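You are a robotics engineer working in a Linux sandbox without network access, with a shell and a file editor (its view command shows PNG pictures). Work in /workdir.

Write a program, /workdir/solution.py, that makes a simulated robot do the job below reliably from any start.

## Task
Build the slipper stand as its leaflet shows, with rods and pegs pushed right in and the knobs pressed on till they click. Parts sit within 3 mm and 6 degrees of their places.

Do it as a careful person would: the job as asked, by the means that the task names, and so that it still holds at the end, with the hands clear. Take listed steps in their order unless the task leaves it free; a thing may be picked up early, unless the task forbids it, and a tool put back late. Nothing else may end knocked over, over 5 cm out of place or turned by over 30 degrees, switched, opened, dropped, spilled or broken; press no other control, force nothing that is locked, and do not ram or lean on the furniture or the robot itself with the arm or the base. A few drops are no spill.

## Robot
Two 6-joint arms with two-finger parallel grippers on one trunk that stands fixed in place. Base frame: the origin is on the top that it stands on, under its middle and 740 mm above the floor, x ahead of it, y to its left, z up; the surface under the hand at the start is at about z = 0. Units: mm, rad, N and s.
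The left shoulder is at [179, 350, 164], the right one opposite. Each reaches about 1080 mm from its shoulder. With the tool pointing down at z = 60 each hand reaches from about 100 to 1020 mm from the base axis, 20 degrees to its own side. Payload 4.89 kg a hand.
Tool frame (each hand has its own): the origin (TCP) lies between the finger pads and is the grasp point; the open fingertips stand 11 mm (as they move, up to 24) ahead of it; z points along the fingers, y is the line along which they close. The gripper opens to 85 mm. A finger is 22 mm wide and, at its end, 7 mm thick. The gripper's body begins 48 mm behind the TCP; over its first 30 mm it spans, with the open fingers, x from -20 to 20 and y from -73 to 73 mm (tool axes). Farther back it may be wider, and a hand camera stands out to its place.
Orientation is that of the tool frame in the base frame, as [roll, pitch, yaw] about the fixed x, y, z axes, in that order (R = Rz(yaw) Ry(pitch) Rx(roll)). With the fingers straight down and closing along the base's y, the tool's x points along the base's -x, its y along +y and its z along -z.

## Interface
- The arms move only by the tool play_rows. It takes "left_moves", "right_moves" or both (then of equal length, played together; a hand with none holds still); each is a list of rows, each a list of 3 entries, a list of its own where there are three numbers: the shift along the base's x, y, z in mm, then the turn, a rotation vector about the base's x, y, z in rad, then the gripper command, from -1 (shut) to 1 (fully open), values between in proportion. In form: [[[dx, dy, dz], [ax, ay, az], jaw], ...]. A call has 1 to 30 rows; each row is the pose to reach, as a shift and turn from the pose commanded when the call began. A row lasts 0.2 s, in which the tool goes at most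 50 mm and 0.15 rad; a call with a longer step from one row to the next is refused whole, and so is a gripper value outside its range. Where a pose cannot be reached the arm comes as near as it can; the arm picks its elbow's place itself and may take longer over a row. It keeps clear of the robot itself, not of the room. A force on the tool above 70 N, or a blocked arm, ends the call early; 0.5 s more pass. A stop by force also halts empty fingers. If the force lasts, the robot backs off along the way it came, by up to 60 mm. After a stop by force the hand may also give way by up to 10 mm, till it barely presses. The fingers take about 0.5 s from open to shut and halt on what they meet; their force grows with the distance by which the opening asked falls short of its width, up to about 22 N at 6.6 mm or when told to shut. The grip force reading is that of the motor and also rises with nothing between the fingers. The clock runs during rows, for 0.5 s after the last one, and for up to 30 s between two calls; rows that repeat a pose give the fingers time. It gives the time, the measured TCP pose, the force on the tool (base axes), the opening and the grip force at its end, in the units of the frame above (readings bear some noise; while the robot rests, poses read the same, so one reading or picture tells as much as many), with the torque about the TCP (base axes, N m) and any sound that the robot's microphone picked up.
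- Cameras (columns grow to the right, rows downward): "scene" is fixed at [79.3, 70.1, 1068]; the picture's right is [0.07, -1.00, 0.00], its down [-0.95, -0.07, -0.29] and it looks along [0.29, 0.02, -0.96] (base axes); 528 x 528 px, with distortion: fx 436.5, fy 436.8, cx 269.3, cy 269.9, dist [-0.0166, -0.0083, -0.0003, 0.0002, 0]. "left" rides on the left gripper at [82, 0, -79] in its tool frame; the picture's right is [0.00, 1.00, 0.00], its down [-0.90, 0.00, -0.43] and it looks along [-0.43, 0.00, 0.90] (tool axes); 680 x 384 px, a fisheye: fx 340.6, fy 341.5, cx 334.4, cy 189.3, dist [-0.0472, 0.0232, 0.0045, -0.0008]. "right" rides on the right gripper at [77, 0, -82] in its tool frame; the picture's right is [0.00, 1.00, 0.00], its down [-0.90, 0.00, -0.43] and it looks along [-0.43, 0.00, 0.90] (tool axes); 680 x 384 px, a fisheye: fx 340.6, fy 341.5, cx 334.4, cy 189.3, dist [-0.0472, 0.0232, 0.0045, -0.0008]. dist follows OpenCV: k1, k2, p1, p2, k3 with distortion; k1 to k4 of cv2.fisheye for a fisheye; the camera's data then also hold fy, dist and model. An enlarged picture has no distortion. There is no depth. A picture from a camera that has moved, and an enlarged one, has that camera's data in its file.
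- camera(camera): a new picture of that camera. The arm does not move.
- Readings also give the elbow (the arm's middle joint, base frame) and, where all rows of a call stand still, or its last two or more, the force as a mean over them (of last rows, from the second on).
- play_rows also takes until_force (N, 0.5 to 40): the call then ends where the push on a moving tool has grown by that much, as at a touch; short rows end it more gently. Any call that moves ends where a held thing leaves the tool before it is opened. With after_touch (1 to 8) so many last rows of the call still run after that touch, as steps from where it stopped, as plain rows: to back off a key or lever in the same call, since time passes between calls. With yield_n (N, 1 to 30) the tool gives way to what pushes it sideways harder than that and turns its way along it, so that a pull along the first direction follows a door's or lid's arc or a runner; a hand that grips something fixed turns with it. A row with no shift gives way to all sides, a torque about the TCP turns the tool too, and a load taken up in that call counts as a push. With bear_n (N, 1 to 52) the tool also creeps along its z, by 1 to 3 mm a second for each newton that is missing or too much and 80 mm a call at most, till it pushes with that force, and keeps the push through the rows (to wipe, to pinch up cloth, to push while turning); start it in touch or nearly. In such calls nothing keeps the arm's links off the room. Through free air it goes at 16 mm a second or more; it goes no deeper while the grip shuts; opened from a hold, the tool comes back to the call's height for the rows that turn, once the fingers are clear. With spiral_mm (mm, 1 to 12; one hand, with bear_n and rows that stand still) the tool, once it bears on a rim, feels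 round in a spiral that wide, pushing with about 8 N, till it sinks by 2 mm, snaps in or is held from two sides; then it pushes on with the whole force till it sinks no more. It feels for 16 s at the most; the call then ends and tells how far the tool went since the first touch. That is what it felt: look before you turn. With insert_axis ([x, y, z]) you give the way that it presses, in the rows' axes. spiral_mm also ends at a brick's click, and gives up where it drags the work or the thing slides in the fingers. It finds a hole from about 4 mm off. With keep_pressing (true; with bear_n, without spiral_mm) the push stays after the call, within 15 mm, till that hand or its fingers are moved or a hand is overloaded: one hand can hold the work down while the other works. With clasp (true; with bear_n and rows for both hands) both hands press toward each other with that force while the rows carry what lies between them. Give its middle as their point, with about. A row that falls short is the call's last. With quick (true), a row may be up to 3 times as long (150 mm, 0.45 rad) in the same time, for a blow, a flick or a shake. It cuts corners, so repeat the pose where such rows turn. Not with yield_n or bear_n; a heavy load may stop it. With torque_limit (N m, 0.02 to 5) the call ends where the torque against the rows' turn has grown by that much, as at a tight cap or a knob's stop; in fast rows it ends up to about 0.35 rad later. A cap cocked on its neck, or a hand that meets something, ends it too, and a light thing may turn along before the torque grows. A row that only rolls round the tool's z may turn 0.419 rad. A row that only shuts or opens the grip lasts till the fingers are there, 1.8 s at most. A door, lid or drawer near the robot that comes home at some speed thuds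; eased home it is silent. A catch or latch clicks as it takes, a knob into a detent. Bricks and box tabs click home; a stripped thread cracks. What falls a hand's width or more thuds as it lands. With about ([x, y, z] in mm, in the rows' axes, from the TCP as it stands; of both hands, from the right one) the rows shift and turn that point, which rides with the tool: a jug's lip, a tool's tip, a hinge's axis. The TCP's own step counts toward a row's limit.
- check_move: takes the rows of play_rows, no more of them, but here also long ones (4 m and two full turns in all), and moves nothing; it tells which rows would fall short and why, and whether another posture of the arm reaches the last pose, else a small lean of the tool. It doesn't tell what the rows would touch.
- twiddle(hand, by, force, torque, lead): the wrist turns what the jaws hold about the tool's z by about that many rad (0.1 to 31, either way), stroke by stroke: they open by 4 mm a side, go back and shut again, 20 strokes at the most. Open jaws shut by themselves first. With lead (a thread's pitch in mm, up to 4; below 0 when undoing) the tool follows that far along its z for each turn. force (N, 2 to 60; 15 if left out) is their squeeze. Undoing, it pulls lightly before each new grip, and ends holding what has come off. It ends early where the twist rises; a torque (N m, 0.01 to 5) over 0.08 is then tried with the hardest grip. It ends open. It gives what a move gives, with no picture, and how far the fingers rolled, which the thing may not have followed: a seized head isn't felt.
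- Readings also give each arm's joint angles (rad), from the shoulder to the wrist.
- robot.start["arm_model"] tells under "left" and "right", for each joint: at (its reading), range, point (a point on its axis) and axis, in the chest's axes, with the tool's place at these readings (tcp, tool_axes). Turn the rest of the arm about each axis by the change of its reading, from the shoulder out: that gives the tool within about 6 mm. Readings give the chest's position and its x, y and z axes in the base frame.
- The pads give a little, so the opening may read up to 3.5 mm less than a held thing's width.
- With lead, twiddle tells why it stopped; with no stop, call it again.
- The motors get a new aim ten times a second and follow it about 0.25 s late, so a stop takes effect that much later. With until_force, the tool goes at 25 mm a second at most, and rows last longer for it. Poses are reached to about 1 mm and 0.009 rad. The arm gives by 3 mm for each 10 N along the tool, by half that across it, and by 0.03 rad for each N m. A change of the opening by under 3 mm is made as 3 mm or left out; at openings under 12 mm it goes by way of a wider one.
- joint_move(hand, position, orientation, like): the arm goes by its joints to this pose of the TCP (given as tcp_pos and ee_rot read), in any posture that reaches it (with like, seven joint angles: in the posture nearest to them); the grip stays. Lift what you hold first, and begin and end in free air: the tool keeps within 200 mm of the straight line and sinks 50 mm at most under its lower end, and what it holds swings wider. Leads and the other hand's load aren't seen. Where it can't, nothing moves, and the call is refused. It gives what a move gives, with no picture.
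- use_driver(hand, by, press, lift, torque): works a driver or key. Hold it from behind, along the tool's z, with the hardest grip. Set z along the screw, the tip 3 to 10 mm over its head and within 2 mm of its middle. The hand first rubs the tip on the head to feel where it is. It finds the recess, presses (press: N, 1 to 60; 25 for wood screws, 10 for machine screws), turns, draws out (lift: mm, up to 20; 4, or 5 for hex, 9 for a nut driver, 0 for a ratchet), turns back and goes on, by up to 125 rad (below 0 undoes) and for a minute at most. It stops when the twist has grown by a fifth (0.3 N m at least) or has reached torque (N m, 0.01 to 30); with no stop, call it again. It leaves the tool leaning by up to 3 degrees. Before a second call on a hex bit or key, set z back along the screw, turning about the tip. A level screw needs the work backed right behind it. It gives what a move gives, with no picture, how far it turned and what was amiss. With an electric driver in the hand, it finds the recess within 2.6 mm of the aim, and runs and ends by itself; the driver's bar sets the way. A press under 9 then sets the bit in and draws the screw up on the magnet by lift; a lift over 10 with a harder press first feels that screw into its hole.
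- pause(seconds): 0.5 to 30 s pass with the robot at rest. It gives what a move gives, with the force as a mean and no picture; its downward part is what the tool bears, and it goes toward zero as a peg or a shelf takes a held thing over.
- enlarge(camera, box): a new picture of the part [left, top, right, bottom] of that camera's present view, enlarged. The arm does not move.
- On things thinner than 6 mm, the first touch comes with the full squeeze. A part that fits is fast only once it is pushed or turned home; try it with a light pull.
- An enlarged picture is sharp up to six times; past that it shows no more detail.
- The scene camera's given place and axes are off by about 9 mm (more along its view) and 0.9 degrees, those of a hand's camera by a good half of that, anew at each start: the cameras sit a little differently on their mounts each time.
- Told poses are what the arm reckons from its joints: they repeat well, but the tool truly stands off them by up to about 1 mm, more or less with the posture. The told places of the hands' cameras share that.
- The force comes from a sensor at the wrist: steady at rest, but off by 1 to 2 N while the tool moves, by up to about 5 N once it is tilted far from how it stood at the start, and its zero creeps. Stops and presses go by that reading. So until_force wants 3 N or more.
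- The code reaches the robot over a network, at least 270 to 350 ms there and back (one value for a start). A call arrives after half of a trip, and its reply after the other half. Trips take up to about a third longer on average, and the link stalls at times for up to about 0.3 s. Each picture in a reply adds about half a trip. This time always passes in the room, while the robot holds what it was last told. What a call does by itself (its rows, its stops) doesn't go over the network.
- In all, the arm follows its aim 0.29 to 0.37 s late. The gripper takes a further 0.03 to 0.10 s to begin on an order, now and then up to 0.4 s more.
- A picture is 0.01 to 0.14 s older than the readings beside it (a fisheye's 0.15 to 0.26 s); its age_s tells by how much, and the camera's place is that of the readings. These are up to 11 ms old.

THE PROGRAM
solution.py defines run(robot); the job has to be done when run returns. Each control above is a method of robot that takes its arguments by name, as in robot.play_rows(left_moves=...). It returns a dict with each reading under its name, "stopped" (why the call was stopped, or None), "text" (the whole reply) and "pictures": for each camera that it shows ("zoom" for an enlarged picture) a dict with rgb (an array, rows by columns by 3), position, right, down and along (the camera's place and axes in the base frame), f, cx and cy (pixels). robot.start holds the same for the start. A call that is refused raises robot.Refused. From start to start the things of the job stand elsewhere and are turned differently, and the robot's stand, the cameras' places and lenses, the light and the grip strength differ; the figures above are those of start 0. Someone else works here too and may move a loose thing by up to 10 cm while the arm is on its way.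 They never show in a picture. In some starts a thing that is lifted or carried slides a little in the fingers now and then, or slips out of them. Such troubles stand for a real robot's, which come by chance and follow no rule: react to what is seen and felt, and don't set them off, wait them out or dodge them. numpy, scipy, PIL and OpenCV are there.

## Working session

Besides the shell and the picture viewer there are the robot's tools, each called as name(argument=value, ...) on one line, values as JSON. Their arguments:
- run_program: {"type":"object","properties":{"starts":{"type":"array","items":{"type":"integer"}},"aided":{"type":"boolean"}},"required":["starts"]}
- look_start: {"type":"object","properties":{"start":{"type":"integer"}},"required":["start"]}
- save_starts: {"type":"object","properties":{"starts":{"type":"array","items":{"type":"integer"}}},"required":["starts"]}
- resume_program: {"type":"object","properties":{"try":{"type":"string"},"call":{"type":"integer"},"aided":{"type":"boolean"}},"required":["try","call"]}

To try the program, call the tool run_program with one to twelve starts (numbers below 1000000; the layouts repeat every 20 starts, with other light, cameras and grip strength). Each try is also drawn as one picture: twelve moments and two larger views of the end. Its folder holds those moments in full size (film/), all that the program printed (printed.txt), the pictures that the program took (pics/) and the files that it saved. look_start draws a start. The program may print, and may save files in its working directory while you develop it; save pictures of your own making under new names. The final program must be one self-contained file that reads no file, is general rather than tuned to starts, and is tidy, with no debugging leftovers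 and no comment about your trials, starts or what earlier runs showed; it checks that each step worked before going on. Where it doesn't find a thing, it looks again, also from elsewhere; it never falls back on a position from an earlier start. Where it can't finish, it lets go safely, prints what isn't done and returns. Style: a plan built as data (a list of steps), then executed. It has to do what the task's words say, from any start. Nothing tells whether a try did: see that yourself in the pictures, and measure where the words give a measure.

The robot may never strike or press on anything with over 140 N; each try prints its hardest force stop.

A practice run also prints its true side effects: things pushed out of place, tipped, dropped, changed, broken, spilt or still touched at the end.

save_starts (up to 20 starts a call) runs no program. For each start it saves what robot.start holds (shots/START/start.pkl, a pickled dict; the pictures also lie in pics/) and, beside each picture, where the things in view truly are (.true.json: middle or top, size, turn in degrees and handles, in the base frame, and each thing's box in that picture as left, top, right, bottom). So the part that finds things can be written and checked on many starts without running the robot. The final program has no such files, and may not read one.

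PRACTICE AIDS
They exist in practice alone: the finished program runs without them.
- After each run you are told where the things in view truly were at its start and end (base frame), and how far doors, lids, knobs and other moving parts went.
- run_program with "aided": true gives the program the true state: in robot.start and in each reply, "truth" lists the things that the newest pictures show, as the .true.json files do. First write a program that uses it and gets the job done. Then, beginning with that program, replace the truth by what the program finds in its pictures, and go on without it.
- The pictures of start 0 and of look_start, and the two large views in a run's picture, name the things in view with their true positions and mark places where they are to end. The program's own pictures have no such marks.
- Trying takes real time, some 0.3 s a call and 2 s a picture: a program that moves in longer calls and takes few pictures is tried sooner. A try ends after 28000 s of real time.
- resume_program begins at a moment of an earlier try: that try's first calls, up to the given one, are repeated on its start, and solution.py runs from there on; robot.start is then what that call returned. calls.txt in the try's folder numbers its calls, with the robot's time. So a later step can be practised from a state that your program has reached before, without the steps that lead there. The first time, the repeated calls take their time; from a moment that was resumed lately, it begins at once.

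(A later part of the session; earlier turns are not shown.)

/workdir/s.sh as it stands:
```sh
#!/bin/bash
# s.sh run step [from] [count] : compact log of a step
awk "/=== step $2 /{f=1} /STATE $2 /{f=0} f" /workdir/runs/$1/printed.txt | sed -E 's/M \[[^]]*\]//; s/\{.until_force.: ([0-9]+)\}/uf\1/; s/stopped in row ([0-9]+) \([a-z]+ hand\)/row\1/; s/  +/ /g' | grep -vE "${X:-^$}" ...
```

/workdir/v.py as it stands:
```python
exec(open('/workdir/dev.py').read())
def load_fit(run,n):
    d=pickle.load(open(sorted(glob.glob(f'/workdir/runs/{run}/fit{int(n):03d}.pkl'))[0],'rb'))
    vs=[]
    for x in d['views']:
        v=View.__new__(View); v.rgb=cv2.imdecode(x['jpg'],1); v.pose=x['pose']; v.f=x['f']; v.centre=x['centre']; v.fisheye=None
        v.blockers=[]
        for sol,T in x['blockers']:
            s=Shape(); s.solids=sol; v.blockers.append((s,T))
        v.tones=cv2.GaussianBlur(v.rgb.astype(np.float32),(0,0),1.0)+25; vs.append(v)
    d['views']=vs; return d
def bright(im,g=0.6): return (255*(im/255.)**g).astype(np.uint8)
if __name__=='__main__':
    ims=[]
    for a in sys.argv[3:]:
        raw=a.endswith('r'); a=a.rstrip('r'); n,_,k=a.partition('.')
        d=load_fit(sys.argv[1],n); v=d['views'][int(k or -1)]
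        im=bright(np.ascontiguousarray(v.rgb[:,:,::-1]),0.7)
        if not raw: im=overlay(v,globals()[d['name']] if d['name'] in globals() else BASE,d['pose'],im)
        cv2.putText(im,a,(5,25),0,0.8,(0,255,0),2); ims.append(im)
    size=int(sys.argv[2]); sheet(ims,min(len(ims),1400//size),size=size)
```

```bash
cd /workdir && awk '/=== step 3 /{f=1} f' runs/056_start216/printed.txt | sed -E 's/M \[[^]]*\]//; s/  +/ /g' | cut -c1-210 | head -150
```

```text
=== step 3 left side board
 #141 l n9 [386.7, 432.5, 422.5] F [-0.6, -0.3, -1.5] w 85.1 
found side board [(0.74, '(348.0 545.0 22.0|y92.3 p0.0 r0.0)'), (0.47, '(216.0 384.5 22.0|y21.6 p0.0 r0.0)'), (0.41, '(213.0 485.0 22.0|y0.0 p0.0 r0.0)'), (0.41, '(258.0 539.0 22.0|y94.3 p0.0 r0.0)')]
 #143 l n3 [356.2, 480.3, 354.3] F [-0.1, -0.7, 0.8] w 85.1 
 #145 l n7 [416.8, 452.8, 333.5] F [-0.5, -1.1, -1.7] w 85.1 
 fit122 BOARD (348.8 543.5 22.2|y-87.6 p0.0 r0.0) 0.79
 fit123 BOARD~ (349.1 543.6 22.1|y-87.6 p0.0 r0.1) 0.81
 fit124 BOARD~ (348.7 543.4 22.1|y-87.6 p0.0 r0.0) 0.82
grip (0.0 0.0 137.3|y-0.0 p0.0 r180.0) 314
 #148 l n20 [349.2, 542.4, 274.5] F [-0.2, -0.1, 0.4] w 50.4 
 #149 l n2 [349.5, 542.8, 204.5] F [-0.3, -0.2, 0.4] w 50.4 
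 fit125 BOARD (348.7 543.5 22.2|y-87.6 p0.2 r0.1) 0.79
 #151 l n1 [348.9, 542.3, 189.9] F [0.1, -0.4, 0.7] w 50.4 
 #152 l n6 {'until_force': 5} [349.3, 542.5, 159.8] F [-0.4, -0.4, 0.7] w 50.4 
 fit126 BOARD (348.7 543.3 22.1|y-87.5 p0.1 r0.1) 0.75
 #154 l n3 [349.3, 542.4, 159.9] F [-0.4, -0.4, 0.8] w 26.0 
width 26.0 force [-0.4 -0.4 0.8]
 #155 l n4 [349.1, 541.9, 199.8] F [-0.2, -0.3, -1.5] w 26.0 
width 26.0 force [-0.3 -0.6 -1.3] [ 0.09 -0.04 -0.03] load (0.1 -0.0 137.7|y-0.0 p0.0 r180.0)
 #157 l n10 [343.5, 395.0, 230.5] F [-0.2, -0.2, 0.2] w 0.0 stopped in row 5 (left hand): the held thing left the tool; the commanded pose is now the measured one
left side board: the left hand was stopped: stopped in row 5 (left hand): the held thing left the tool; the commanded pose is now the measured one
TROUBLE the left hand was stopped: stopped in row 5 (left hand): the held thing left the tool; the commanded pose is now the measured one
settle False [0.1 0. 0. ]
 #161 l n15 [380.5, 432.9, 329.8] F [-0.3, -0.5, 0.4] w 0.0 
=== step 3 left side board
 #162 l n3 [412.0, 395.1, 422.6] F [-0.6, -0.3, -1.4] w 0.0 
found side board [(0.47, '(226.2 363.2 22.0|y2.0 p0.0 r0.0)'), (0.47, '(223.2 459.2 22.0|y0.0 p0.0 r0.0)'), (0.45, '(494.7 354.2 22.0|y90.4 p0.0 r0.0)'), (0.45, '(418.2 442.7 22.0|y174.8 p0.0 r0.0)')]
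 #164 l n4 [288.1, 300.9, 346.4] F [-0.4, -0.7, -1.2] w 0.0 
 #166 l n7 [339.5, 257.5, 305.1] F [-0.5, -1.3, -3.4] w 0.0 
 fit127 BOARD (224.0 362.5 21.6|y-176.7 p-0.1 r0.0) 0.12
 fit128 BOARD~ (224.0 362.5 21.6|y-176.7 p-0.1 r0.0) 0.14
 fit129 BOARD~ (223.4 362.7 21.6|y-176.8 p-0.3 r0.0) 0.24
 fit130 BOARD (224.8 349.8 23.1|y-175.2 p-0.5 r8.1) 0.04
 fit131 BOARD~ (224.9 349.7 23.1|y-175.2 p-0.6 r8.1) 0.08
 fit132 BOARD~ (224.5 349.8 23.1|y-175.4 p-0.6 r8.1) 0.32
 fit133 BOARD (224.1 373.9 22.1|y-177.2 p0.0 r-4.5) 0.20
 fit134 BOARD~ (224.3 373.9 22.1|y-177.2 p0.1 r-4.5) 0.24
 fit135 BOARD~ (224.2 373.6 22.1|y-177.1 p-0.1 r-4.6) 0.24
 #168 l n9 [414.4, 377.7, 354.4] F [-0.6, -1.1, 0.8] w 0.0 
 #170 l n7 [476.2, 354.3, 338.1] F [-0.7, -1.2, -1.3] w 0.0 
 fit136 BOARD (436.0 434.4 22.2|y-4.2 p0.1 r-0.0) 0.09
 fit137 BOARD~ (436.1 434.5 22.2|y-4.1 p0.3 r0.0) 0.09
 fit138 BOARD~ (435.9 434.1 22.2|y-4.4 p0.2 r-0.0) 0.26
 fit139 BOARD (430.2 452.3 22.6|y-0.1 p-0.5 r6.5) 0.06
 fit140 BOARD~ (430.3 452.3 22.6|y-0.0 p-0.5 r6.5) 0.07
 fit141 BOARD~ (430.2 452.2 22.6|y-0.0 p-0.5 r6.5) 0.26
 fit142 BOARD (429.0 430.5 22.7|y-0.5 p0.5 r-6.7) 0.04
 fit143 BOARD~ (429.1 430.6 22.7|y-0.5 p0.6 r-6.7) 0.06
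 fit144 BOARD~ (428.9 430.4 22.7|y-0.7 p0.6 r-6.7) 0.12
 #172 l n5 [286.2, 396.7, 345.8] F [-0.6, -1.1, -1.1] w 0.0 
 #174 l n7 [337.2, 352.7, 304.2] F [-0.4, -1.1, -3.0] w 0.0 
 fit145 BOARD (229.5 460.3 22.0|y-9.2 p-0.1 r-0.0) 0.15
 fit146 BOARD~ (229.6 460.3 22.0|y-9.4 p-0.2 r-0.0) 0.20
 fit147 BOARD~ (229.4 460.2 22.0|y-9.2 p0.0 r0.0) 0.21
 fit148 BOARD (228.2 471.2 22.7|y-8.4 p1.1 r7.0) 0.19
 fit149 BOARD~ (228.0 471.2 22.7|y-8.4 p1.2 r7.0) 0.22
 fit150 BOARD~ (228.1 471.1 22.7|y-8.4 p1.1 r7.0) 0.21
 fit151 BOARD (222.5 450.3 22.2|y1.6 p0.2 r-8.0) 0.10
 fit152 BOARD~ (222.5 450.3 22.2|y1.6 p0.1 r-8.0) 0.18
 fit153 BOARD~ (222.3 450.4 22.2|y1.5 p0.3 r-8.0) 0.20
 #176 l n8 [387.2, 432.8, 422.9] F [-0.4, -0.6, -1.1] w 0.0 
found side board [(0.47, '(216.0 384.5 22.0|y21.6 p0.0 r0.0)'), (0.45, '(408.0 396.5 22.0|y5.9 p0.0 r0.0)'), (0.4, '(214.5 483.5 22.0|y0.0 p0.0 r0.0)'), (0.4, '(316.5 456.5 22.0|y102.2 p0.0 r0.0)')]
 #178 l n4 [282.2, 322.0, 344.9] F [-0.7, -1.1, -1.3] w 0.0 
 #180 l n7 [332.4, 277.8, 301.8] F [-0.3, -1.4, -3.3] w 0.0 
 fit154 BOARD (227.5 388.1 21.4|y-162.4 p-0.1 r0.0) 0.19
 fit155 BOARD~ (227.5 387.9 21.4|y-162.4 p-0.1 r0.0) 0.20
 fit156 BOARD~ (227.4 388.1 21.4|y-162.4 p-0.2 r0.0) 0.20
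 fit157 BOARD (229.4 380.7 22.2|y-162.2 p0.2 r7.3) 0.23
 fit158 BOARD~ (229.3 380.9 22.2|y-162.1 p0.2 r7.3) 0.26
 fit159 BOARD~ (229.3 381.0 22.2|y-162.3 p0.3 r7.3) 0.24
 fit160 BOARD (223.4 401.4 22.5|y-162.4 p-0.6 r-5.3) 0.24
 fit161 BOARD~ (223.3 401.0 22.4|y-162.3 p-0.6 r-5.4) 0.27
 fit162 BOARD~ (223.6 401.4 22.5|y-162.5 p-0.5 r-5.3) 0.23
 #182 l n9 [403.5, 331.7, 354.6] F [-0.7, -0.8, 0.6] w 0.0 
 #184 l n7 [465.7, 308.0, 338.7] F [-0.8, -1.3, -0.7] w 0.0 
 fit163 BOARD (408.5 392.6 21.3|y173.1 p-0.0 r-0.0) 0.07
 fit164 BOARD~ (408.7 392.6 21.3|y173.3 p0.1 r-0.1) 0.13
 fit165 BOARD~ (408.5 392.6 21.3|y173.2 p-0.3 r-0.1) 0.05
 fit166 BOARD (409.1 385.9 22.6|y-172.1 p-0.2 r5.3) 0.11
 fit167 BOARD~ (409.0 386.0 22.6|y-172.1 p-0.3 r5.3) 0.17
 fit168 BOARD~ (409.5 385.9 22.6|y-172.1 p0.0 r5.3) 0.14
 fit169 BOARD (405.2 407.8 22.6|y175.5 p-1.2 r-7.4) 0.05
 fit170 BOARD~ (405.2 407.8 22.6|y175.4 p-1.2 r-7.4) 0.15
 fit171 BOARD~ (405.1 407.8 22.6|y175.6 p-1.3 r-7.4) 0.05
 #186 l n6 [386.6, 432.4, 422.5] F [-0.4, -0.9, -1.0] w 0.0 
found side board [(0.48, '(217.5 386.0 22.0|y19.6 p0.0 r0.0)'), (0.45, '(405.0 396.5 22.0|y5.9 p0.0 r0.0)'), (0.41, '(285.0 548.0 22.0|y92.3 p0.0 r0.0)'), (0.4, '(316.5 456.5 22.0|y102.2 p0.0 r0.0)')]
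 #188 l n4 [282.7, 323.6, 345.1] F [-0.3, -1.1, -0.9] w 0.0 
 #190 l n7 [333.7, 279.9, 302.6] F [-0.3, -1.5, -2.9] w 0.0 
 fit172 BOARD (227.9 388.4 22.0|y-163.1 p-0.2 r0.0) 0.20
 fit173 BOARD~ (227.8 388.6 22.0|y-163.1 p-0.2 r0.0) 0.22
 fit174 BOARD~ (228.0 388.2 22.0|y-163.3 p-0.2 r-0.0) 0.22
 fit175 BOARD (230.5 382.6 22.0|y-163.2 p0.1 r7.4) 0.13
 fit176 BOARD~ (230.1 382.3 22.1|y-163.4 p-0.1 r7.4) 0.20
 fit177 BOARD~ (230.6 382.7 22.0|y-163.2 p0.1 r7.5) 0.24
 fit178 BOARD (223.9 402.8 23.2|y-162.3 p-0.2 r-4.9) 0.18
 fit179 BOARD~ (224.0 402.8 23.2|y-162.2 p-0.2 r-4.8) 0.23
 fit180 BOARD~ (223.9 402.8 23.1|y-162.3 p-0.1 r-4.9) 0.15
 #192 l n8 [289.2, 211.5, 422.7] F [-0.2, -0.6, -1.2] w 0.0 
found side board [(0.52, '(337.9 76.1 22.0|y92.3 p0.0 r0.0)'), (0.43, '(145.9 301.1 22.0|y163.0 p0.0 r0.0)'), (0.43, '(354.4 331.1 22.0|y98.2 p0.0 r0.0)'), (0.4, '(82.9 311.6 22.0|y176.8 p0.0 r0.0)')]
 #194 l n6 [427.4, 433.0, 422.5] F [-0.6, -0.8, -1.5] w 0.0 
found side board [(0.56, '(499.9 363.2 22.0|y94.3 p0.0 r0.0)'), (0.47, '(228.4 451.7 22.0|y0.0 p0.0 r0.0)'), (0.45, '(421.9 451.7 22.0|y174.8 p0.0 r0.0)'), (0.43, '(439.9 619.7 22.0|y90.4 p0.0 r0.0)')]
 #196 l n4 [289.1, 388.9, 346.3] F [-0.6, -0.9, -0.6] w 0.0 
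 #198 l n7 [340.6, 346.3, 305.8] F [-0.4, -1.7, -3.0] w 0.0 
 fit181 BOARD (228.1 449.3 21.5|y-8.6 p-0.0 r-0.1) 0.07
 fit182 BOARD~ (228.3 449.4 21.5|y-8.5 p-0.2 r-0.1) 0.10
 fit183 BOARD~ (228.4 449.5 21.5|y-8.8 p-0.1 r-0.1) 0.23
 fit184 BOARD (226.7 464.4 22.9|y-4.9 p0.4 r5.7) 0.14
 fit185 BOARD~ (226.8 464.4 22.9|y-4.9 p0.4 r5.7) 0.15
 fit186 BOARD~ (226.7 464.6 22.9|y-5.1 p0.4 r5.7) 0.21
 fit187 BOARD (228.0 441.1 22.5|y-2.6 p-0.2 r-6.2) 0.12
 fit188 BOARD~ (227.9 441.0 22.5|y-2.6 p0.1 r-6.2) 0.19
 fit189 BOARD~ (228.2 441.0 22.5|y-2.7 p-0.2 r-6.2) 0.22
 #200 l n8 [288.6, 432.8, 422.3] F [-0.6, -0.8, -1.1] w 0.0 
found side board [(0.45, '(194.8 444.6 22.0|y2.0 p0.0 r0.0)'), (0.41, '(160.3 422.1 22.0|y7.9 p0.0 r0.0)'), (0.4, '(292.3 455.1 22.0|y102.2 p0.0 r0.0)'), (0.39, '(277.3 549.6 22.0|y92.3 p0.0 r0.0)')]
 #202 l n3 [266.2, 382.6, 343.9] F [-0.3, -0.8, -1.0] w 0.0 
 #204 l n7 [315.3, 337.2, 298.8] F [-0.5, -1.8, -3.3] w 0.0 
 fit190 BOARD (190.1 447.5 22.7|y-177.7 p-0.5 r0.0) 0.17
 fit191 BOARD~ (190.0 447.8 22.7|y-177.7 p-0.6 r0.1) 0.48
 fit192 BOARD~ (190.0 447.6 22.7|y-177.7 p-0.6 r0.0) 0.19
 fit193 BOARD (191.7 433.5 22.8|y-176.3 p-0.5 r6.1) 0.06
 fit194 BOARD~ (191.6 433.5 22.8|y-176.2 p-0.6 r6.1) 0.46
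 fit195 BOARD~ (190.9 433.8 22.8|y-176.3 p-0.7 r6.0) 0.18
 fit196 BOARD (189.9 454.3 22.3|y-178.0 p-0.5 r-7.6) 0.10
 fit197 BOARD~ (189.7 454.4 22.3|y-177.9 p-0.6 r-7.6) 0.50
 fit198 BOARD~ (189.7 454.3 22.3|y-178.3 p-0.7 r-7.6) 0.12
 #206 l n11 [307.0, -87.4, 422.8] F [-0.8, -0.4, -1.6] w 0.0 
found side board [(0.71, '(345.1 38.5 22.0|y92.3 p0.0 r0.0)'), (0.46, '(289.6 -192.5 22.0|y2.0 p0.0 r0.0)'), (0.44, '(339.1 2.5 22.0|y76.6 p0.0 r0.0)'), (0.43, '(252.1 -174.5 22.0|y2.0 p0.0 r0.0)')]
 #208 l n5 [318.9, -205.5, 372.8] F [-0.8, -0.6, 0.3] w 0.0 left hand out of reach, approached as far as the arm can: row 4 (row 4: the arm would meet the other arm; short by 18.0 mm and 0.035 rad)
left side board: the left hand was stopped: out of reach
TROUBLE the left hand was stopped: out of reach
settle False [-0.1 0. 0.4]
 #212 l n15 [379.7, 432.5, 329.1] F [-0.4, -0.6, 1.1] w 0.0 
 #213 l n8 [408.7, 118.3, 422.6] F [-0.4, -0.3, -0.7] w 0.0 
 fit199 BASE (338.9 142.6 0.2|y-86.9 p-0.0 r-0.0) 0.50
 fit200 BASE (426.7 91.0 -0.1|y-23.0 p0.0 r-0.0) 0.21
 fit201 BASE (340.2 119.4 0.3|y-86.9 p-0.0 r-0.0) 0.63
stand (340.2 119.4 0.3|y-86.9 p-0.0 r-0.0)
 #215 l n4 [296.7, 116.5, 302.6] F [-0.4, -0.4, 1.6] w 85.1 
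 fit202 BASE~ (340.3 119.8 -0.1|y-86.9 p0.0 r-0.0) 0.76
 fit203 BASE (340.3 119.8 -0.1|y-86.9 p0.0 r-0.0) 0.76
 #217 l n9 [380.4, 432.4, 330.2] F [-0.5, -0.4, 1.1] w 85.1 
=== step 3 left side board
 #218 l n3 [412.3, 394.9, 422.0] F [-0.4, -0.6, -0.7] w 85.1 
found side board [(0.49, '(223.2 456.2 22.0|y0.0 p0.0 r0.0)'), (0.48, '(226.2 364.7 22.0|y3.9 p0.0 r0.0)'), (0.45, '(410.7 385.7 22.0|y7.9 p0.0 r0.0)'), (0.44, '(308.7 540.2 22.0|y92.3 p0.0 r0.0)')]
 #220 l n4 [287.8, 302.2, 346.3] F [-0.5, -0.8, -0.8] w 85.1 
 #222 l n7 [339.2, 258.8, 305.3] F [-0.4, -1.4, -2.7] w 85.1 
 fit204 BOARD (230.0 373.6 20.9|y-162.4 p-0.1 r0.1) 0.16
 fit205 BOARD~ (230.1 373.6 20.9|y-162.6 p0.0 r0.1) 0.19
 fit206 BOARD~ (230.4 373.5 20.9|y-162.5 p-0.1 r0.0) 0.25
 fit207 BOARD (229.2 353.3 22.9|y-163.8 p-1.6 r7.1) 0.15
```

View /workdir/runs/056_start216/film.png

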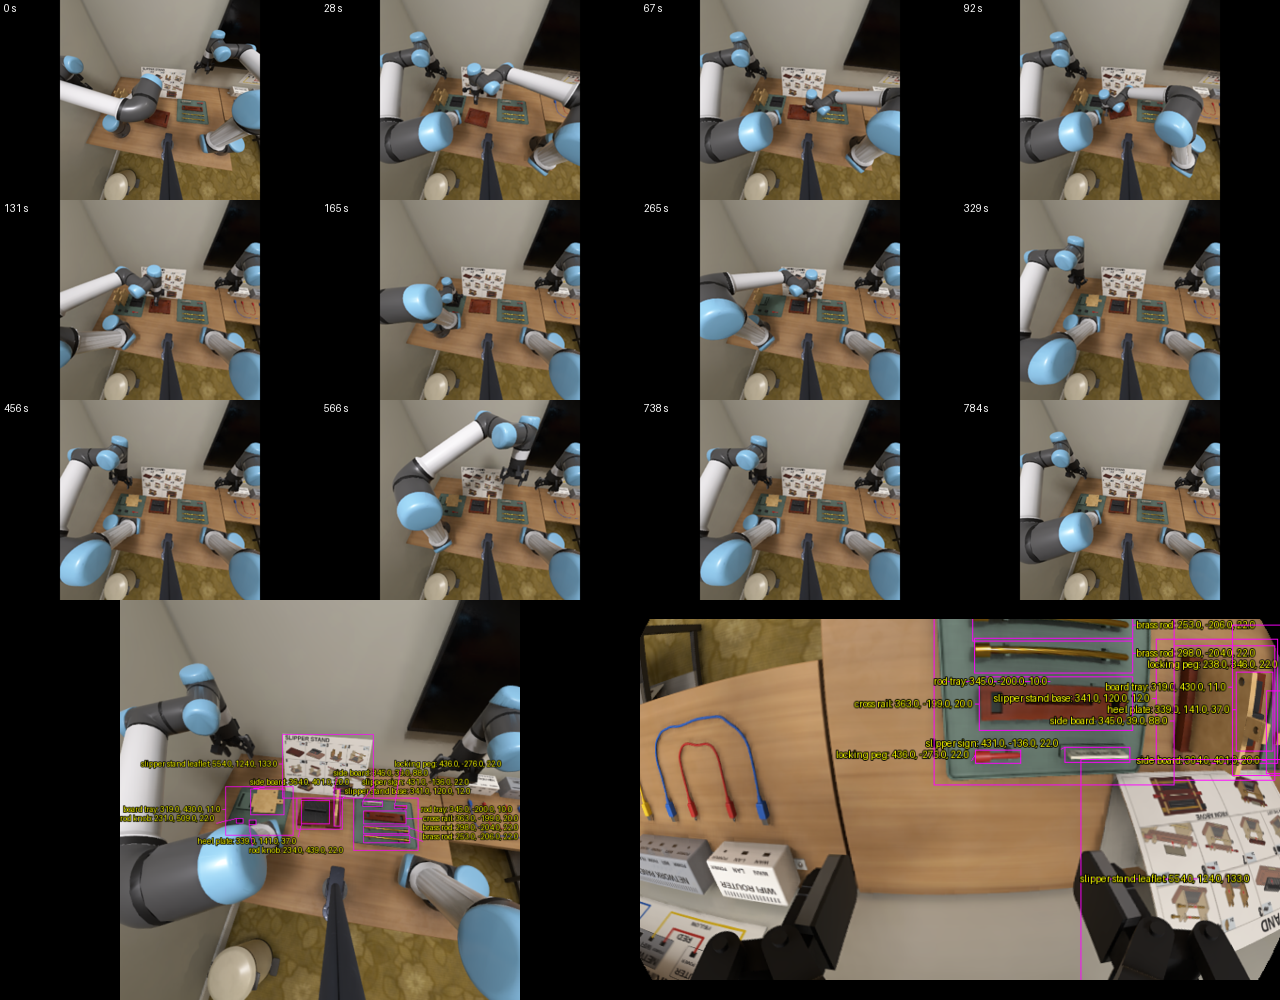

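```bash
cd /workdir && W=190 ./s.sh 056_start216 1 1 80; W=190 X='found|#' ./s.sh 056_start216 2 1 80; echo; X='fit' W=190 ./s.sh 056_start215 3 1 30
```

```text
=== step 1 heel plate
 #82 l n16 [387.2, 432.7, 422.8] F [0.0, -0.1, -1.4] w 85.1 
found heel plate [(0.68, '(360.0 372.5 5.0|y93.1 p0.0 r0.0)')]
 #84 l n5 [362.9, 371.3, 242.3] F [-0.3, 0.1, 0.8] w 85.1 
 #86 l n6 [423.7, 342.0, 231.5] F [-0.8, -0.3, -1.2] w 85.1 
 fit094 PLATE (361.4 371.7 4.1|y-87.6 p0.0 r-0.2) 0.34
 fit095 PLATE~ (361.3 371.7 4.1|y-87.6 p-0.0 r-0.4) 0.98
 fit096 PLATE~ (362.1 371.5 4.5|y-87.6 p0.3 r-0.2) 0.92
grip (0.0 0.0 32.8|y-0.0 p0.0 r180.0) 305
 #89 l n20 [361.3, 370.7, 82.0] F [-0.3, -0.2, 0.6] w 39.5 
 fit097 PLATE (358.6 373.1 4.2|y-87.9 p0.0 r-0.2) 0.47
 #91 l n1 [359.3, 371.7, 67.6] F [0.0, 0.1, 0.6] w 39.5 
 #92 l n6 uf5 [358.9, 371.6, 37.3] F [0.0, -0.3, 0.8] w 39.5 
 fit098 PLATE (358.9 373.1 4.3|y-87.9 p-0.1 r-0.2) 0.38
 #94 l n3 [359.1, 371.6, 37.6] F [0.5, -0.2, 1.2] w 10.1 
width 10.1 force [ 0.5 -0.2 1.2]
 #95 l n4 [358.5, 371.2, 77.2] F [-0.5, -0.2, -1.0] w 10.1 
width 10.1 force [-0.2 -0.1 -0.9] [-0.01 -0.02 -0.01] load (-0.3 -0.0 33.4|y-0.0 p0.0 r180.0)
 #97 l n14 [343.0, 117.9, 88.1] F [-0.3, -0.2, -0.7] w 10.1 
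 fit099 PLATE~ (342.5 118.3 54.5|y-86.4 p-0.2 r0.2) 0.53
 fit100 PLATE (342.2 115.2 54.1|y-86.4 p4.0 r0.2) 0.50
load (-0.4 -0.7 33.4|y-0.1 p0.2 r-179.9) 0.53
 fit101 BASE~ (342.8 119.1 -0.0|y-86.5 p0.0 r-0.0) 0.95
 #100 l n2 [342.5, 117.3, 66.5] F [-0.3, 0.0, -0.7] w 10.1 
 fit102 PLATE~ (341.9 117.9 33.5|y-86.4 p0.2 r0.1) 0.67
 fit103 PLATE (340.9 115.2 37.9|y-86.3 p-1.5 r-0.1) 0.69
load (-0.4 -0.9 33.1|y-0.0 p-0.2 r-179.9) 0.67
 fit104 BASE~ (342.9 119.1 -0.1|y-86.5 p-0.0 r-0.0) 0.92
 #102 l n1 uf5 [343.6, 118.2, 63.0] F [-0.4, -0.3, -0.4] w 10.1 
 #103 l n1 uf5 [342.4, 118.1, 58.5] F [-0.4, -0.4, -0.6] w 10.1 
lined (-0.7 -0.1 25.4|y0.0 p0.3 r0.1) [-0.72 -0.08 25.38]
 #104 l n2 uf5 [342.5, 117.9, 55.8] F [-0.4, 0.2, -0.5] w 10.1 row2: TOUCH
part (-0.5 0.0 22.7|y0.0 p0.2 r0.1) 4.7
 #105 l n5 {'bear_n': 10, 'spiral_mm': 3, 'insert_axis': [0.0, 0.0, -1.0]} [341.1, 111.2, 51.2] F [0.7, 1.7, 8.5] w 10.1 the left tool went since the first touch: [-1.9, -6.4, -1.0]
spiral (6.1 -1.8 18.1|y-0.6 p0.4 r0.1) 0.1
 #106 l n3 [341.1, 111.1, 51.2] F [-0.6, -0.2, 0.3] w 40.3 
 #107 l n2 [339.9, 111.2, 108.3] F [-0.4, -0.3, 0.2] w 40.3 
settle False [-1.2 0. -2.9]
 #109 l n17 [299.0, 115.0, 303.2] F [-0.1, -0.1, 1.0] w 85.1 
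 fit105 BASE~ (341.4 120.0 -0.2|y-87.0 p0.0 r-0.0) 0.47
 fit106 BASE (340.4 120.0 -0.1|y-86.8 p-0.0 r0.0) 0.81
 fit107 PLATE~ (340.6 119.1 19.3|y-87.0 p0.2 r0.2) 0.66
 fit108 PLATE (340.7 119.1 19.3|y-87.0 p0.2 r0.2) 0.66
is heel plate (0.9 0.2 1.3|y-0.2 p0.2 r0.2) 0.66 True
=== step 2 right side board
 fit109 BOARD (351.5 483.3 22.2|y-87.6 p0.0 r0.1) 0.79
 fit110 BOARD~ (351.6 483.3 22.1|y-87.6 p0.0 r0.2) 0.80
 fit111 BOARD~ (351.5 483.3 22.2|y-87.5 p0.0 r0.1) 0.79
grip (0.0 0.0 137.3|y-0.0 p0.0 r180.0) 298
 fit112 BOARD (351.3 483.8 22.2|y-87.5 p0.1 r0.1) 0.81
 fit113 BOARD (351.2 483.5 22.2|y-87.6 p0.0 r0.1) 0.80
width 26.0 force [-0.5 -0.8 3.1]
width 26.0 force [-0.3 -0.1 -1.2] [-0.01 -0.03 -0.03] load (0.2 -0.0 137.7|y-0.0 p0.0 r180.0)
 fit114 BOARD~ (344.4 38.2 70.0|y-87.0 p-0.3 r0.0) 0.63
 fit115 BOARD (344.6 38.6 69.8|y-87.0 p-0.1 r0.0) 0.87
load (-0.8 -1.0 137.9|y0.2 p-0.0 r180.0) 0.87
 fit116 BASE~ (340.7 119.8 0.0|y-87.0 p-0.0 r0.0) 0.97
 fit117 BOARD~ (343.6 37.7 48.9|y-87.0 p-0.2 r0.0) 0.87
load (-0.6 -1.2 137.9|y0.2 p0.2 r-179.9) 0.87
 fit118 BASE~ (340.6 120.1 -0.1|y-87.1 p0.0 r-0.0) 0.89
lined (80.9 -0.3 41.8|y0.1 p-0.2 r0.0) [80.93 -0.32 25.78]
part (80.9 0.6 38.3|y0.1 p-0.2 r0.1) 14.3
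spiral (81.6 1.6 23.0|y-1.1 p0.0 r0.1) -1.0
settle False [ 0.3 0.2 -2.4]
 fit119 BASE~ (340.1 120.0 -0.0|y-86.9 p0.0 r-0.0) 0.78
 fit120 BASE (340.1 120.0 -0.0|y-86.9 p0.0 r-0.0) 0.76
 fit121 BOARD~ (345.1 39.1 24.3|y-87.3 p-0.1 r0.0) 0.85
is right side board (0.1 0.7 0.3|y-0.5 p-0.1 r0.0) 0.85 True

=== step 3 left side board
 #117 l n9 [415.6, 435.8, 423.3] F [0.9, -0.9, 0.3] w 85.1 
found side board [(0.76, '(391.0 547.0 22.0|y88.4 p0.0 r0.0)'), (0.46, '(518.5 356.5 22.0|y86.4 p0.0 r0.0)'), (0.45, '(373.0 283.0 22.0|y88.4 p0.0 r0.0)'), (0.44, '(455.5 481.0 22.0|y178.8 p
 #119 l n3 [388.1, 482.5, 354.2] F [1.4, 0.1, 0.4] w 85.1 
 #121 l n7 [450.1, 459.6, 338.2] F [0.6, -0.2, -1.0] w 85.1 
grip (0.0 0.0 137.3|y-0.0 p0.0 r180.0) 354
 #124 l n20 [392.8, 544.9, 239.1] F [1.6, 0.3, -0.4] w 50.4 
 #125 l n1 [392.8, 544.9, 204.3] F [0.6, -0.4, -0.2] w 50.4 
 #127 l n1 [391.8, 546.3, 189.7] F [0.8, -0.7, -0.4] w 50.4 
 #128 l n6 uf5 [392.2, 546.2, 159.9] F [0.4, 0.1, 0.5] w 50.4 
 #130 l n3 [392.4, 546.3, 159.4] F [0.7, -0.7, 1.0] w 26.0 
width 26.0 force [ 0.7 -0.7 1. ]
 #131 l n4 [392.3, 546.5, 199.7] F [0.2, -0.4, -0.2] w 0.0 row4: the held thing left the tool; the commanded pose is now the measured one
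left side board: the left hand was stopped: row4: the held thing left the tool; the commanded pose is now the measured one
TROUBLE the left hand was stopped: row4: the held thing left the tool; the commanded pose is now the measured one
=== step 3 left side board
settle False [ 0. 0. -0.1]
 #135 l n16 [442.1, 435.0, 422.7] F [1.2, -0.2, 0.0] w 0.0 
found side board [(0.75, '(390.9 547.0 22.0|y88.4 p0.0 r0.0)'), (0.45, '(260.4 473.5 22.0|y0.0 p0.0 r0.0)'), (0.44, '(300.9 551.5 22.0|y88.4 p0.0 r0.0)'), (0.44, '(462.9 481.0 22.0|y176.8 p0
 #137 l n3 [388.2, 482.8, 354.5] F [1.4, 0.3, 0.3] w 0.0 
 #139 l n7 [449.8, 459.3, 338.6] F [1.3, 0.9, 0.4] w 0.0 
grip (0.0 0.0 137.3|y-0.0 p0.0 r180.0) 354
 #142 l n20 [392.5, 545.7, 240.3] F [1.2, -0.2, 0.4] w 50.4 
 #143 l n1 [392.6, 545.9, 204.5] F [1.1, 0.1, 0.4] w 50.4 
 #145 l n1 [392.9, 546.6, 189.4] F [1.0, -0.6, 1.1] w 50.4 
 #146 l n6 uf5 [392.4, 546.0, 159.4] F [1.0, -0.4, 0.2] w 50.4 
 #148 l n3 [392.9, 546.8, 160.1] F [0.5, -0.6, 0.8] w 26.0 
width 26.0 force [ 0.5 -0.6 0.8]
 #149 l n4 [392.3, 546.4, 199.9] F [1.6, -0.2, -2.3] w 26.0 
width 26.0 force [ 1.6 -0.2 -2. ] [0.04 0.21 0. ] load (-0.1 -0.0 137.6|y-0.0 p0.0 r180.0)
```

```bash
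cd /workdir; grep -lE "left the tool|is not in the hand" runs/*/printed.txt | wc -l; grep -HE "^[a-z].*: .*(left the tool|is not in the hand)" runs/0[3-5]*/printed.txt | sed -E 's/runs.//; s/.printed.txt//' | cut -c1-110
```

```text
17
033_start5:left peg: the peg is not in the hand
033_start5:left peg: the left hand was stopped: stopped in row 6 (left hand): the held thing left the tool; th
033_start5:left peg: the peg is not in the hand
033_start5:left peg: the peg is not in the hand as it was
039_start43:heel plate: the left hand was stopped: stopped in row 4 (left hand): the held thing left the tool;
039_start55:heel plate: the left hand was stopped: stopped in row 4 (left hand): the held thing left the tool;
039_start55:heel plate: the left hand was stopped: stopped in row 4 (left hand): the held thing left the tool;
039_start55:sign: the right hand was stopped: stopped in row 4 (right hand): the held thing left the tool; the
041_start65:right side board: the left hand was stopped: stopped in row 4 (left hand): the held thing left the
052_start14:left side board: the left hand was stopped: stopped in row 4 (left hand): the held thing left the 
055_start204:sign: the sign is not in the hand
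055_start206:sign: the right hand was stopped: stopped in row 4 (right hand): the held thing left the tool; th
056_start215:left side board: the left hand was stopped: stopped in row 4 (left hand): the held thing left the
056_start216:left side board: the left hand was stopped: stopped in row 5 (left hand): the held thing left the
```

```bash
cd /workdir && python v.py 056_start216 460 95 97 98 99 102 107; for d in runs/05[1-6]*; do [ -f $d/printed.txt ] && { echo -n "${d#runs/}: "; awk '/=== step 1 /{f=1} /STATE 1 /{f=0} f' $d/printed.txt | grep -E ' PLATE|^grip|^width|^lined' | sed -E 's/^ *fit[0-9]+ PLATE(~?) .*\) (.*)/\1\2/; s/^(grip|width|lined).*/\1/' | tr '\n' ' ' | cut -c1-200; echo; }; done
```

```text
051_start1: 0.52 ~1.00 ~0.98 grip 0.94 0.92 width width ~0.94 ~0.97 lined ~1.00 

051_start114: 0.82 ~1.00 ~0.95 grip 1.00 0.97 width width ~0.82 0.94 ~0.97 lined ~0.77 0.82 

051_start117: 0.47 ~1.00 ~1.00 grip 0.98 0.90 width width ~0.92 ~0.97 lined ~0.85 

051_start12: 0.56 ~0.98 ~0.98 grip 0.98 0.97 width width ~0.88 ~0.91 lined ~0.97 

051_start14: 0.74 ~1.00 ~0.85 grip 1.00 0.95 width width ~0.85 1.00 ~0.89 lined ~0.95 

051_start18: 0.47 ~0.84 ~1.00 grip 1.00 0.82 width width ~0.97 ~0.39 0.92 lined ~0.87 

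051_start5: 0.52 ~0.97 ~0.63 0.45 ~0.95 ~0.69 grip 1.00 0.77 width width ~0.97 ~0.97 lined ~0.85 

051_start9: 0.68 ~1.00 ~0.71 grip 1.00 0.95 width width ~0.92 ~0.83 0.83 lined ~0.85 

052_start114: 0.71 ~1.00 ~0.74 grip 1.00 0.97 width width ~0.74 0.97 ~0.97 lined ~0.81 0.84 

052_start117: 0.63 ~0.98 ~0.74 grip 0.74 0.85 width width ~0.92 ~0.89 lined ~0.94 

052_start12: 0.56 ~0.94 ~0.97 grip 0.85 0.72 width width ~0.71 0.97 ~0.86 lined ~0.94 

052_start14: 0.74 ~1.00 ~0.74 grip 1.00 0.97 width width ~1.00 ~0.88 lined ~0.97 

052_start34: 0.44 ~0.85 ~0.56 0.50 ~1.00 ~0.50 0.48 ~0.87 ~0.79 grip 0.77 0.69 width width ~0.64 0.97 ~0.92 lined ~1.00 

052_start5: 0.60 ~0.97 ~0.71 grip 1.00 1.00 width width ~0.97 ~1.00 lined ~0.87 

053_start114: 
054_start114: 
055_start200: 0.53 ~0.92 ~0.98 grip 1.00 0.87 width width ~0.31 0.89 ~0.71 1.00 lined ~0.77 0.77 

055_start201: 0.53 ~1.00 ~1.00 grip 1.00 0.90 width width ~1.00 ~0.97 lined ~0.81 0.90 

055_start202: 0.74 ~0.98 ~0.74 grip 1.00 0.97 width width ~0.85 ~1.00 lined ~0.90 

055_start203: 0.58 ~1.00 ~0.95 grip 0.83 0.94 width width ~0.76 1.00 ~0.97 lined ~0.90 

055_start204: 0.53 ~1.00 ~0.74 grip 0.91 0.90 width width ~0.47 0.97 ~0.97 lined ~1.00 

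055_start205: 0.61 ~0.94 ~1.00 grip 1.00 0.90 width width ~0.97 ~1.00 lined ~1.00 

055_start206: 0.73 ~0.94 ~0.74 grip 0.58 0.47 ~0.92 ~0.68 grip 0.83 0.90 width width ~0.97 ~0.86 lined ~0.90 

055_start207: 0.50 ~0.98 ~0.97 grip 0.74 0.92 width width ~0.91 ~0.85 lined ~0.89 

055_start208: 0.58 ~1.00 ~0.89 grip 1.00 0.92 width width ~1.00 ~1.00 lined ~0.79 0.79 

055_start209: 0.68 ~1.00 ~0.84 grip 0.41 0.61 ~0.92 ~0.79 grip 0.96 0.85 width width ~0.36 0.81 ~0.97 lined ~0.95 

055_start214: 0.73 ~0.74 ~1.00 grip 1.00 0.98 width width ~0.97 ~0.94 lined ~0.84 0.85 

055_start217: 0.52 ~1.00 ~0.74 grip 1.00 1.00 width width ~0.97 ~0.94 lined ~0.77 0.79 

056_start210: 0.63 ~0.98 ~1.00 grip 1.00 0.89 width width ~0.82 0.88 ~0.76 0.97 lined ~0.77 0.77 

056_start211: 0.45 ~0.92 ~0.63 0.44 ~0.98 ~0.66 0.37 ~0.94 ~0.61 0.60 ~1.00 ~0.74 grip 0.96 0.90 width width ~0.74 1.00 ~0.92 lined ~0.92 

056_start212: 0.74 ~1.00 ~0.74 grip 1.00 1.00 width width ~1.00 ~0.79 1.00 lined ~1.00 

056_start213: 0.60 ~1.00 ~1.00 grip 1.00 0.95 width width ~0.97 ~1.00 lined ~0.84 0.84 

056_start215: 0.66 ~1.00 ~0.74 grip 1.00 0.90 width width ~0.94 ~0.86 lined ~0.58 0.60 

056_start216: 0.34 ~0.98 ~0.92 grip 0.47 0.38 width width ~0.53 0.50 ~0.67 0.69 lined ~0.66 0.66 

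056_start218: 0.74 ~1.00 ~0.74 grip 1.00 0.89 width width ~1.00 ~1.00 lined ~0.79 0.71 

056_start219: 0.58 ~1.00 ~0.74 grip 0.98 0.92 width width ~0.34 0.67 ~0.83 0.89 lined ~1.00 

056_start224: 0.56 ~0.76 ~0.61 0.50 ~1.00 ~0.74 grip 0.98 0.95 width width ~1.00 ~0.97 lined ~0.82 0.79 

056_start226: 0.50 ~0.98 ~0.74 grip 1.00 0.97 width width ~0.67 0.86 ~0.92 lined ~1.00 

056_start234: 0.71 ~1.00 ~0.90 grip 1.00 0.78 width width ~0.97 ~0.94 lined ~0.89 

056_start237: 0.44 ~1.00 ~0.66 grip 0.70 0.50 width width ~0.71 0.76 ~0.94 lined ~0.94 
```

View /tmp/m.png

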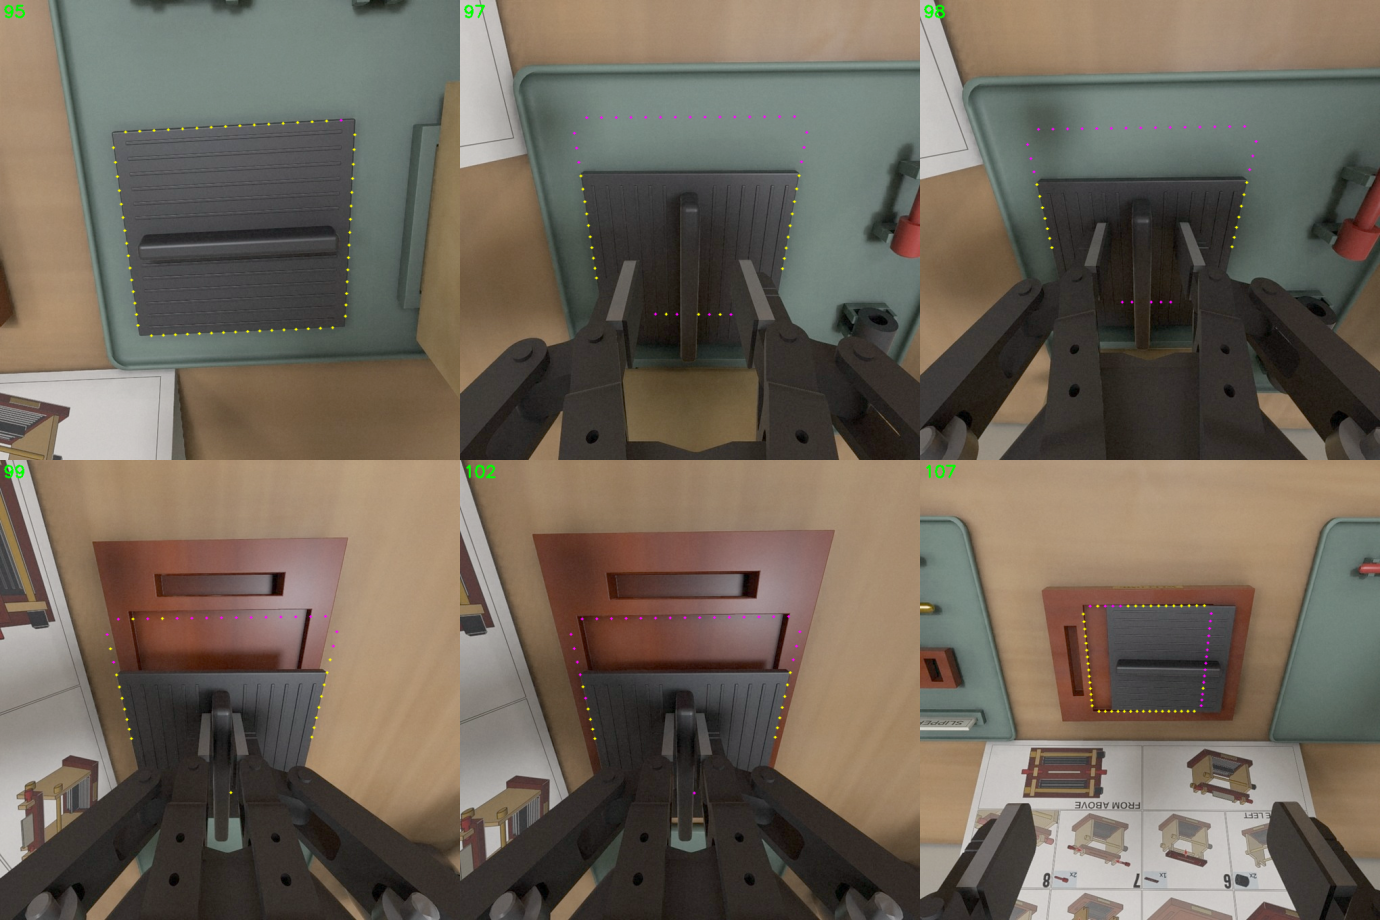

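```bash
cd /workdir && cat dbg.py | head -80; cat dev.py | head -30; grep -hE "^[a-z].*: .*not where it" runs/0[3-5]*/printed.txt | sort | uniq -c
```

```text
import pickle, os
np.set_printoptions(precision=2,suppress=True,linewidth=200)
def pp(T): return '(%.1f %.1f %.1f|y%.1f p%.1f r%.1f)'%(*T[:3,3],*Rotation.from_matrix(T[:3,:3]).as_euler('ZYX',degrees=True))
class Spy:
    """logs calls, saves pictures and the job's state"""
    def __init__(s,robot): s.r=robot; s.start=robot.start; s.n=0; s.Refused=robot.Refused; s.truth=None
    def __getattr__(s,k):
        f=getattr(s.r,k)
        def g(**kw):
            r=f(**kw); s.n+=1; s.truth=r.get('truth',s.truth)
            if k=='play_rows':
                h='left' if 'left_moves' in kw else 'right'
                o={a:b for a,b in kw.items() if not a.endswith('moves')}
                extra=[l for l in r['text'].split('\n') if not l.startswith(('left_','right_','chest','t:','head pan','right joints','left joints'))]
                print('   #%d %s n%d'%(s.n,h[0],len(kw[h+'_moves'])),o or '',r[h+'_tcp_pos'],'F',r[h+'_contact_force'],'M',r[h+'_ft_torque'],'w',r[h+'_gripper_width'],' / '.join(extra).replace('the force on the tool changed by as much as was asked; the commanded pose now lies on the row\'s line, as far along as the tool got','TOUCH')[:330])
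            return r
        return g
_fit=fit; _nfit=[0]
def fit(shape,guess,views,spread,*a,**k):
    r=_fit(shape,guess,views,spread,*a,**k); _nfit[0]+=1
    name=[n for n,v in globals().items() if v is shape and n.isupper()]; name=name[0] if name else 'X'
    d=untwist(inv(guess)@r[0])
    print('   fit%03d %s%s %s %.2f'%(_nfit[0],name,'~'*bool(k),pp(r[0]),r[1]))
    out=[]
    for v in views:
        out.append(dict(jpg=cv2.imencode('.jpg',v.rgb,[1,93])[1],pose=v.pose,f=v.f,centre=v.centre,blockers=[(b.solids,T) for b,T in v.blockers]))
    pickle.dump(dict(name=name,guess=guess,spread=spread,views=out,pose=r[0],share=r[1]),open('fit%03d.pkl'%_nfit[0],'wb'))
    return r
OUT=[]; _step=[0]
def log(*a):
    print(*a)
    if a[0]=='=== step': _step[0]=a[1]
    if str(a[0]).startswith('TROUBLE'): OUT.append('%d:%s'%(_step[0],str(a[1]).replace('the ','')[:60]))
def load_state(robot,path):
    d,hs=pickle.load(open(path,'rb'))
    job=Job.__new__(Job); job.__dict__.update(d); job.robot=robot; job.hands={}
    for s,v in hs.items():
        h=Hand.__new__(Hand); h.__dict__.update(v); h.robot=robot; job.hands[s]=h
        L=View.__new__(View); L.__dict__.update(v['lens']); h.lens=L
    job.left,job.right=job.hands['left'],job.hands['right']
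    robot.n=d.get('ncall',248)
    job.left_at=[]; job.failed_grips=[]; job.mounted=[PLAN[i] for i in d['mounted_i']]
    return job
def save_state(job,tag):
    d={k:v for k,v in job.__dict__.items() if k not in('robot','hands','left','right','mounted')}
    d['ncall']=job.robot.n
    d['mounted_i']=[PLAN.index(s) for s in job.mounted]
    hs={s:{k:(v if k!='lens' else {a:b for a,b in v.__dict__.items() if a!='tones'}) for k,v in h.__dict__.items() if k not in('robot','reply','hold')} for s,h in job.hands.items()}
    print('STATE',tag,'after call',job.robot.n)
    pickle.dump((d,hs),open('state_%s.pkl'%tag,'wb'))
import pickle,glob,os,sys
for f in sorted(glob.glob('/workdir/src/[a-e]_*.py')): exec(compile(open(f).read(),f,'exec'))
np.set_printoptions(precision=2,suppress=True,linewidth=170)
def overlay(v,shape,pose,img=None,col=(0,255,255)):
    img=np.ascontiguousarray(v.rgb[:,:,::-1]).copy() if img is None else img
    e=Edges(v,shape,pose,2.5)
    if len(e.world):
        o,w=e.nearest(max(.5,1.5*e.pixel))
        for p,ww in zip(v.project(e.world),w):
            cv2.circle(img,tuple(int(round(c*16)) for c in p),24,col if ww>0.1 else (255,0,255),-1,cv2.LINE_AA,4)
    return img
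def sheet(ims,cols=3,out='/tmp/m.png',size=None):
    if size: ims=[cv2.resize(i,(size,int(size*i.shape[0]/i.shape[1])),interpolation=cv2.INTER_AREA) for i in ims]
    h=max(i.shape[0] for i in ims); w=max(i.shape[1] for i in ims)
    W=np.zeros((h*((len(ims)+cols-1)//cols),w*cols,3),np.uint8)
    for k,i in enumerate(ims): W[k//cols*h:k//cols*h+i.shape[0],k%cols*w:k%cols*w+i.shape[1]]=i
    cv2.imwrite(out,W)
def rect(v,T,xr,yr,s=4):
    X,Y=np.meshgrid(np.arange(xr[0]*s,xr[1]*s)/s,np.arange(yr[0]*s,yr[1]*s)/s)
    return v.sample(v.rgb,v.project(apply(T,np.dstack([X,Y,0*X]))))
def pp(T): return '(%.2f %.2f %.2f | y%.2f p%.2f r%.2f)'%(*T[:3,3],*Rotation.from_matrix(T[:3,:3]).as_euler('ZYX',degrees=True))
     10 base, label to the front: the base is not where it was
      3 cross rail: the cross rail is not where it was
      3 heel plate: the heel plate is not where it was
```

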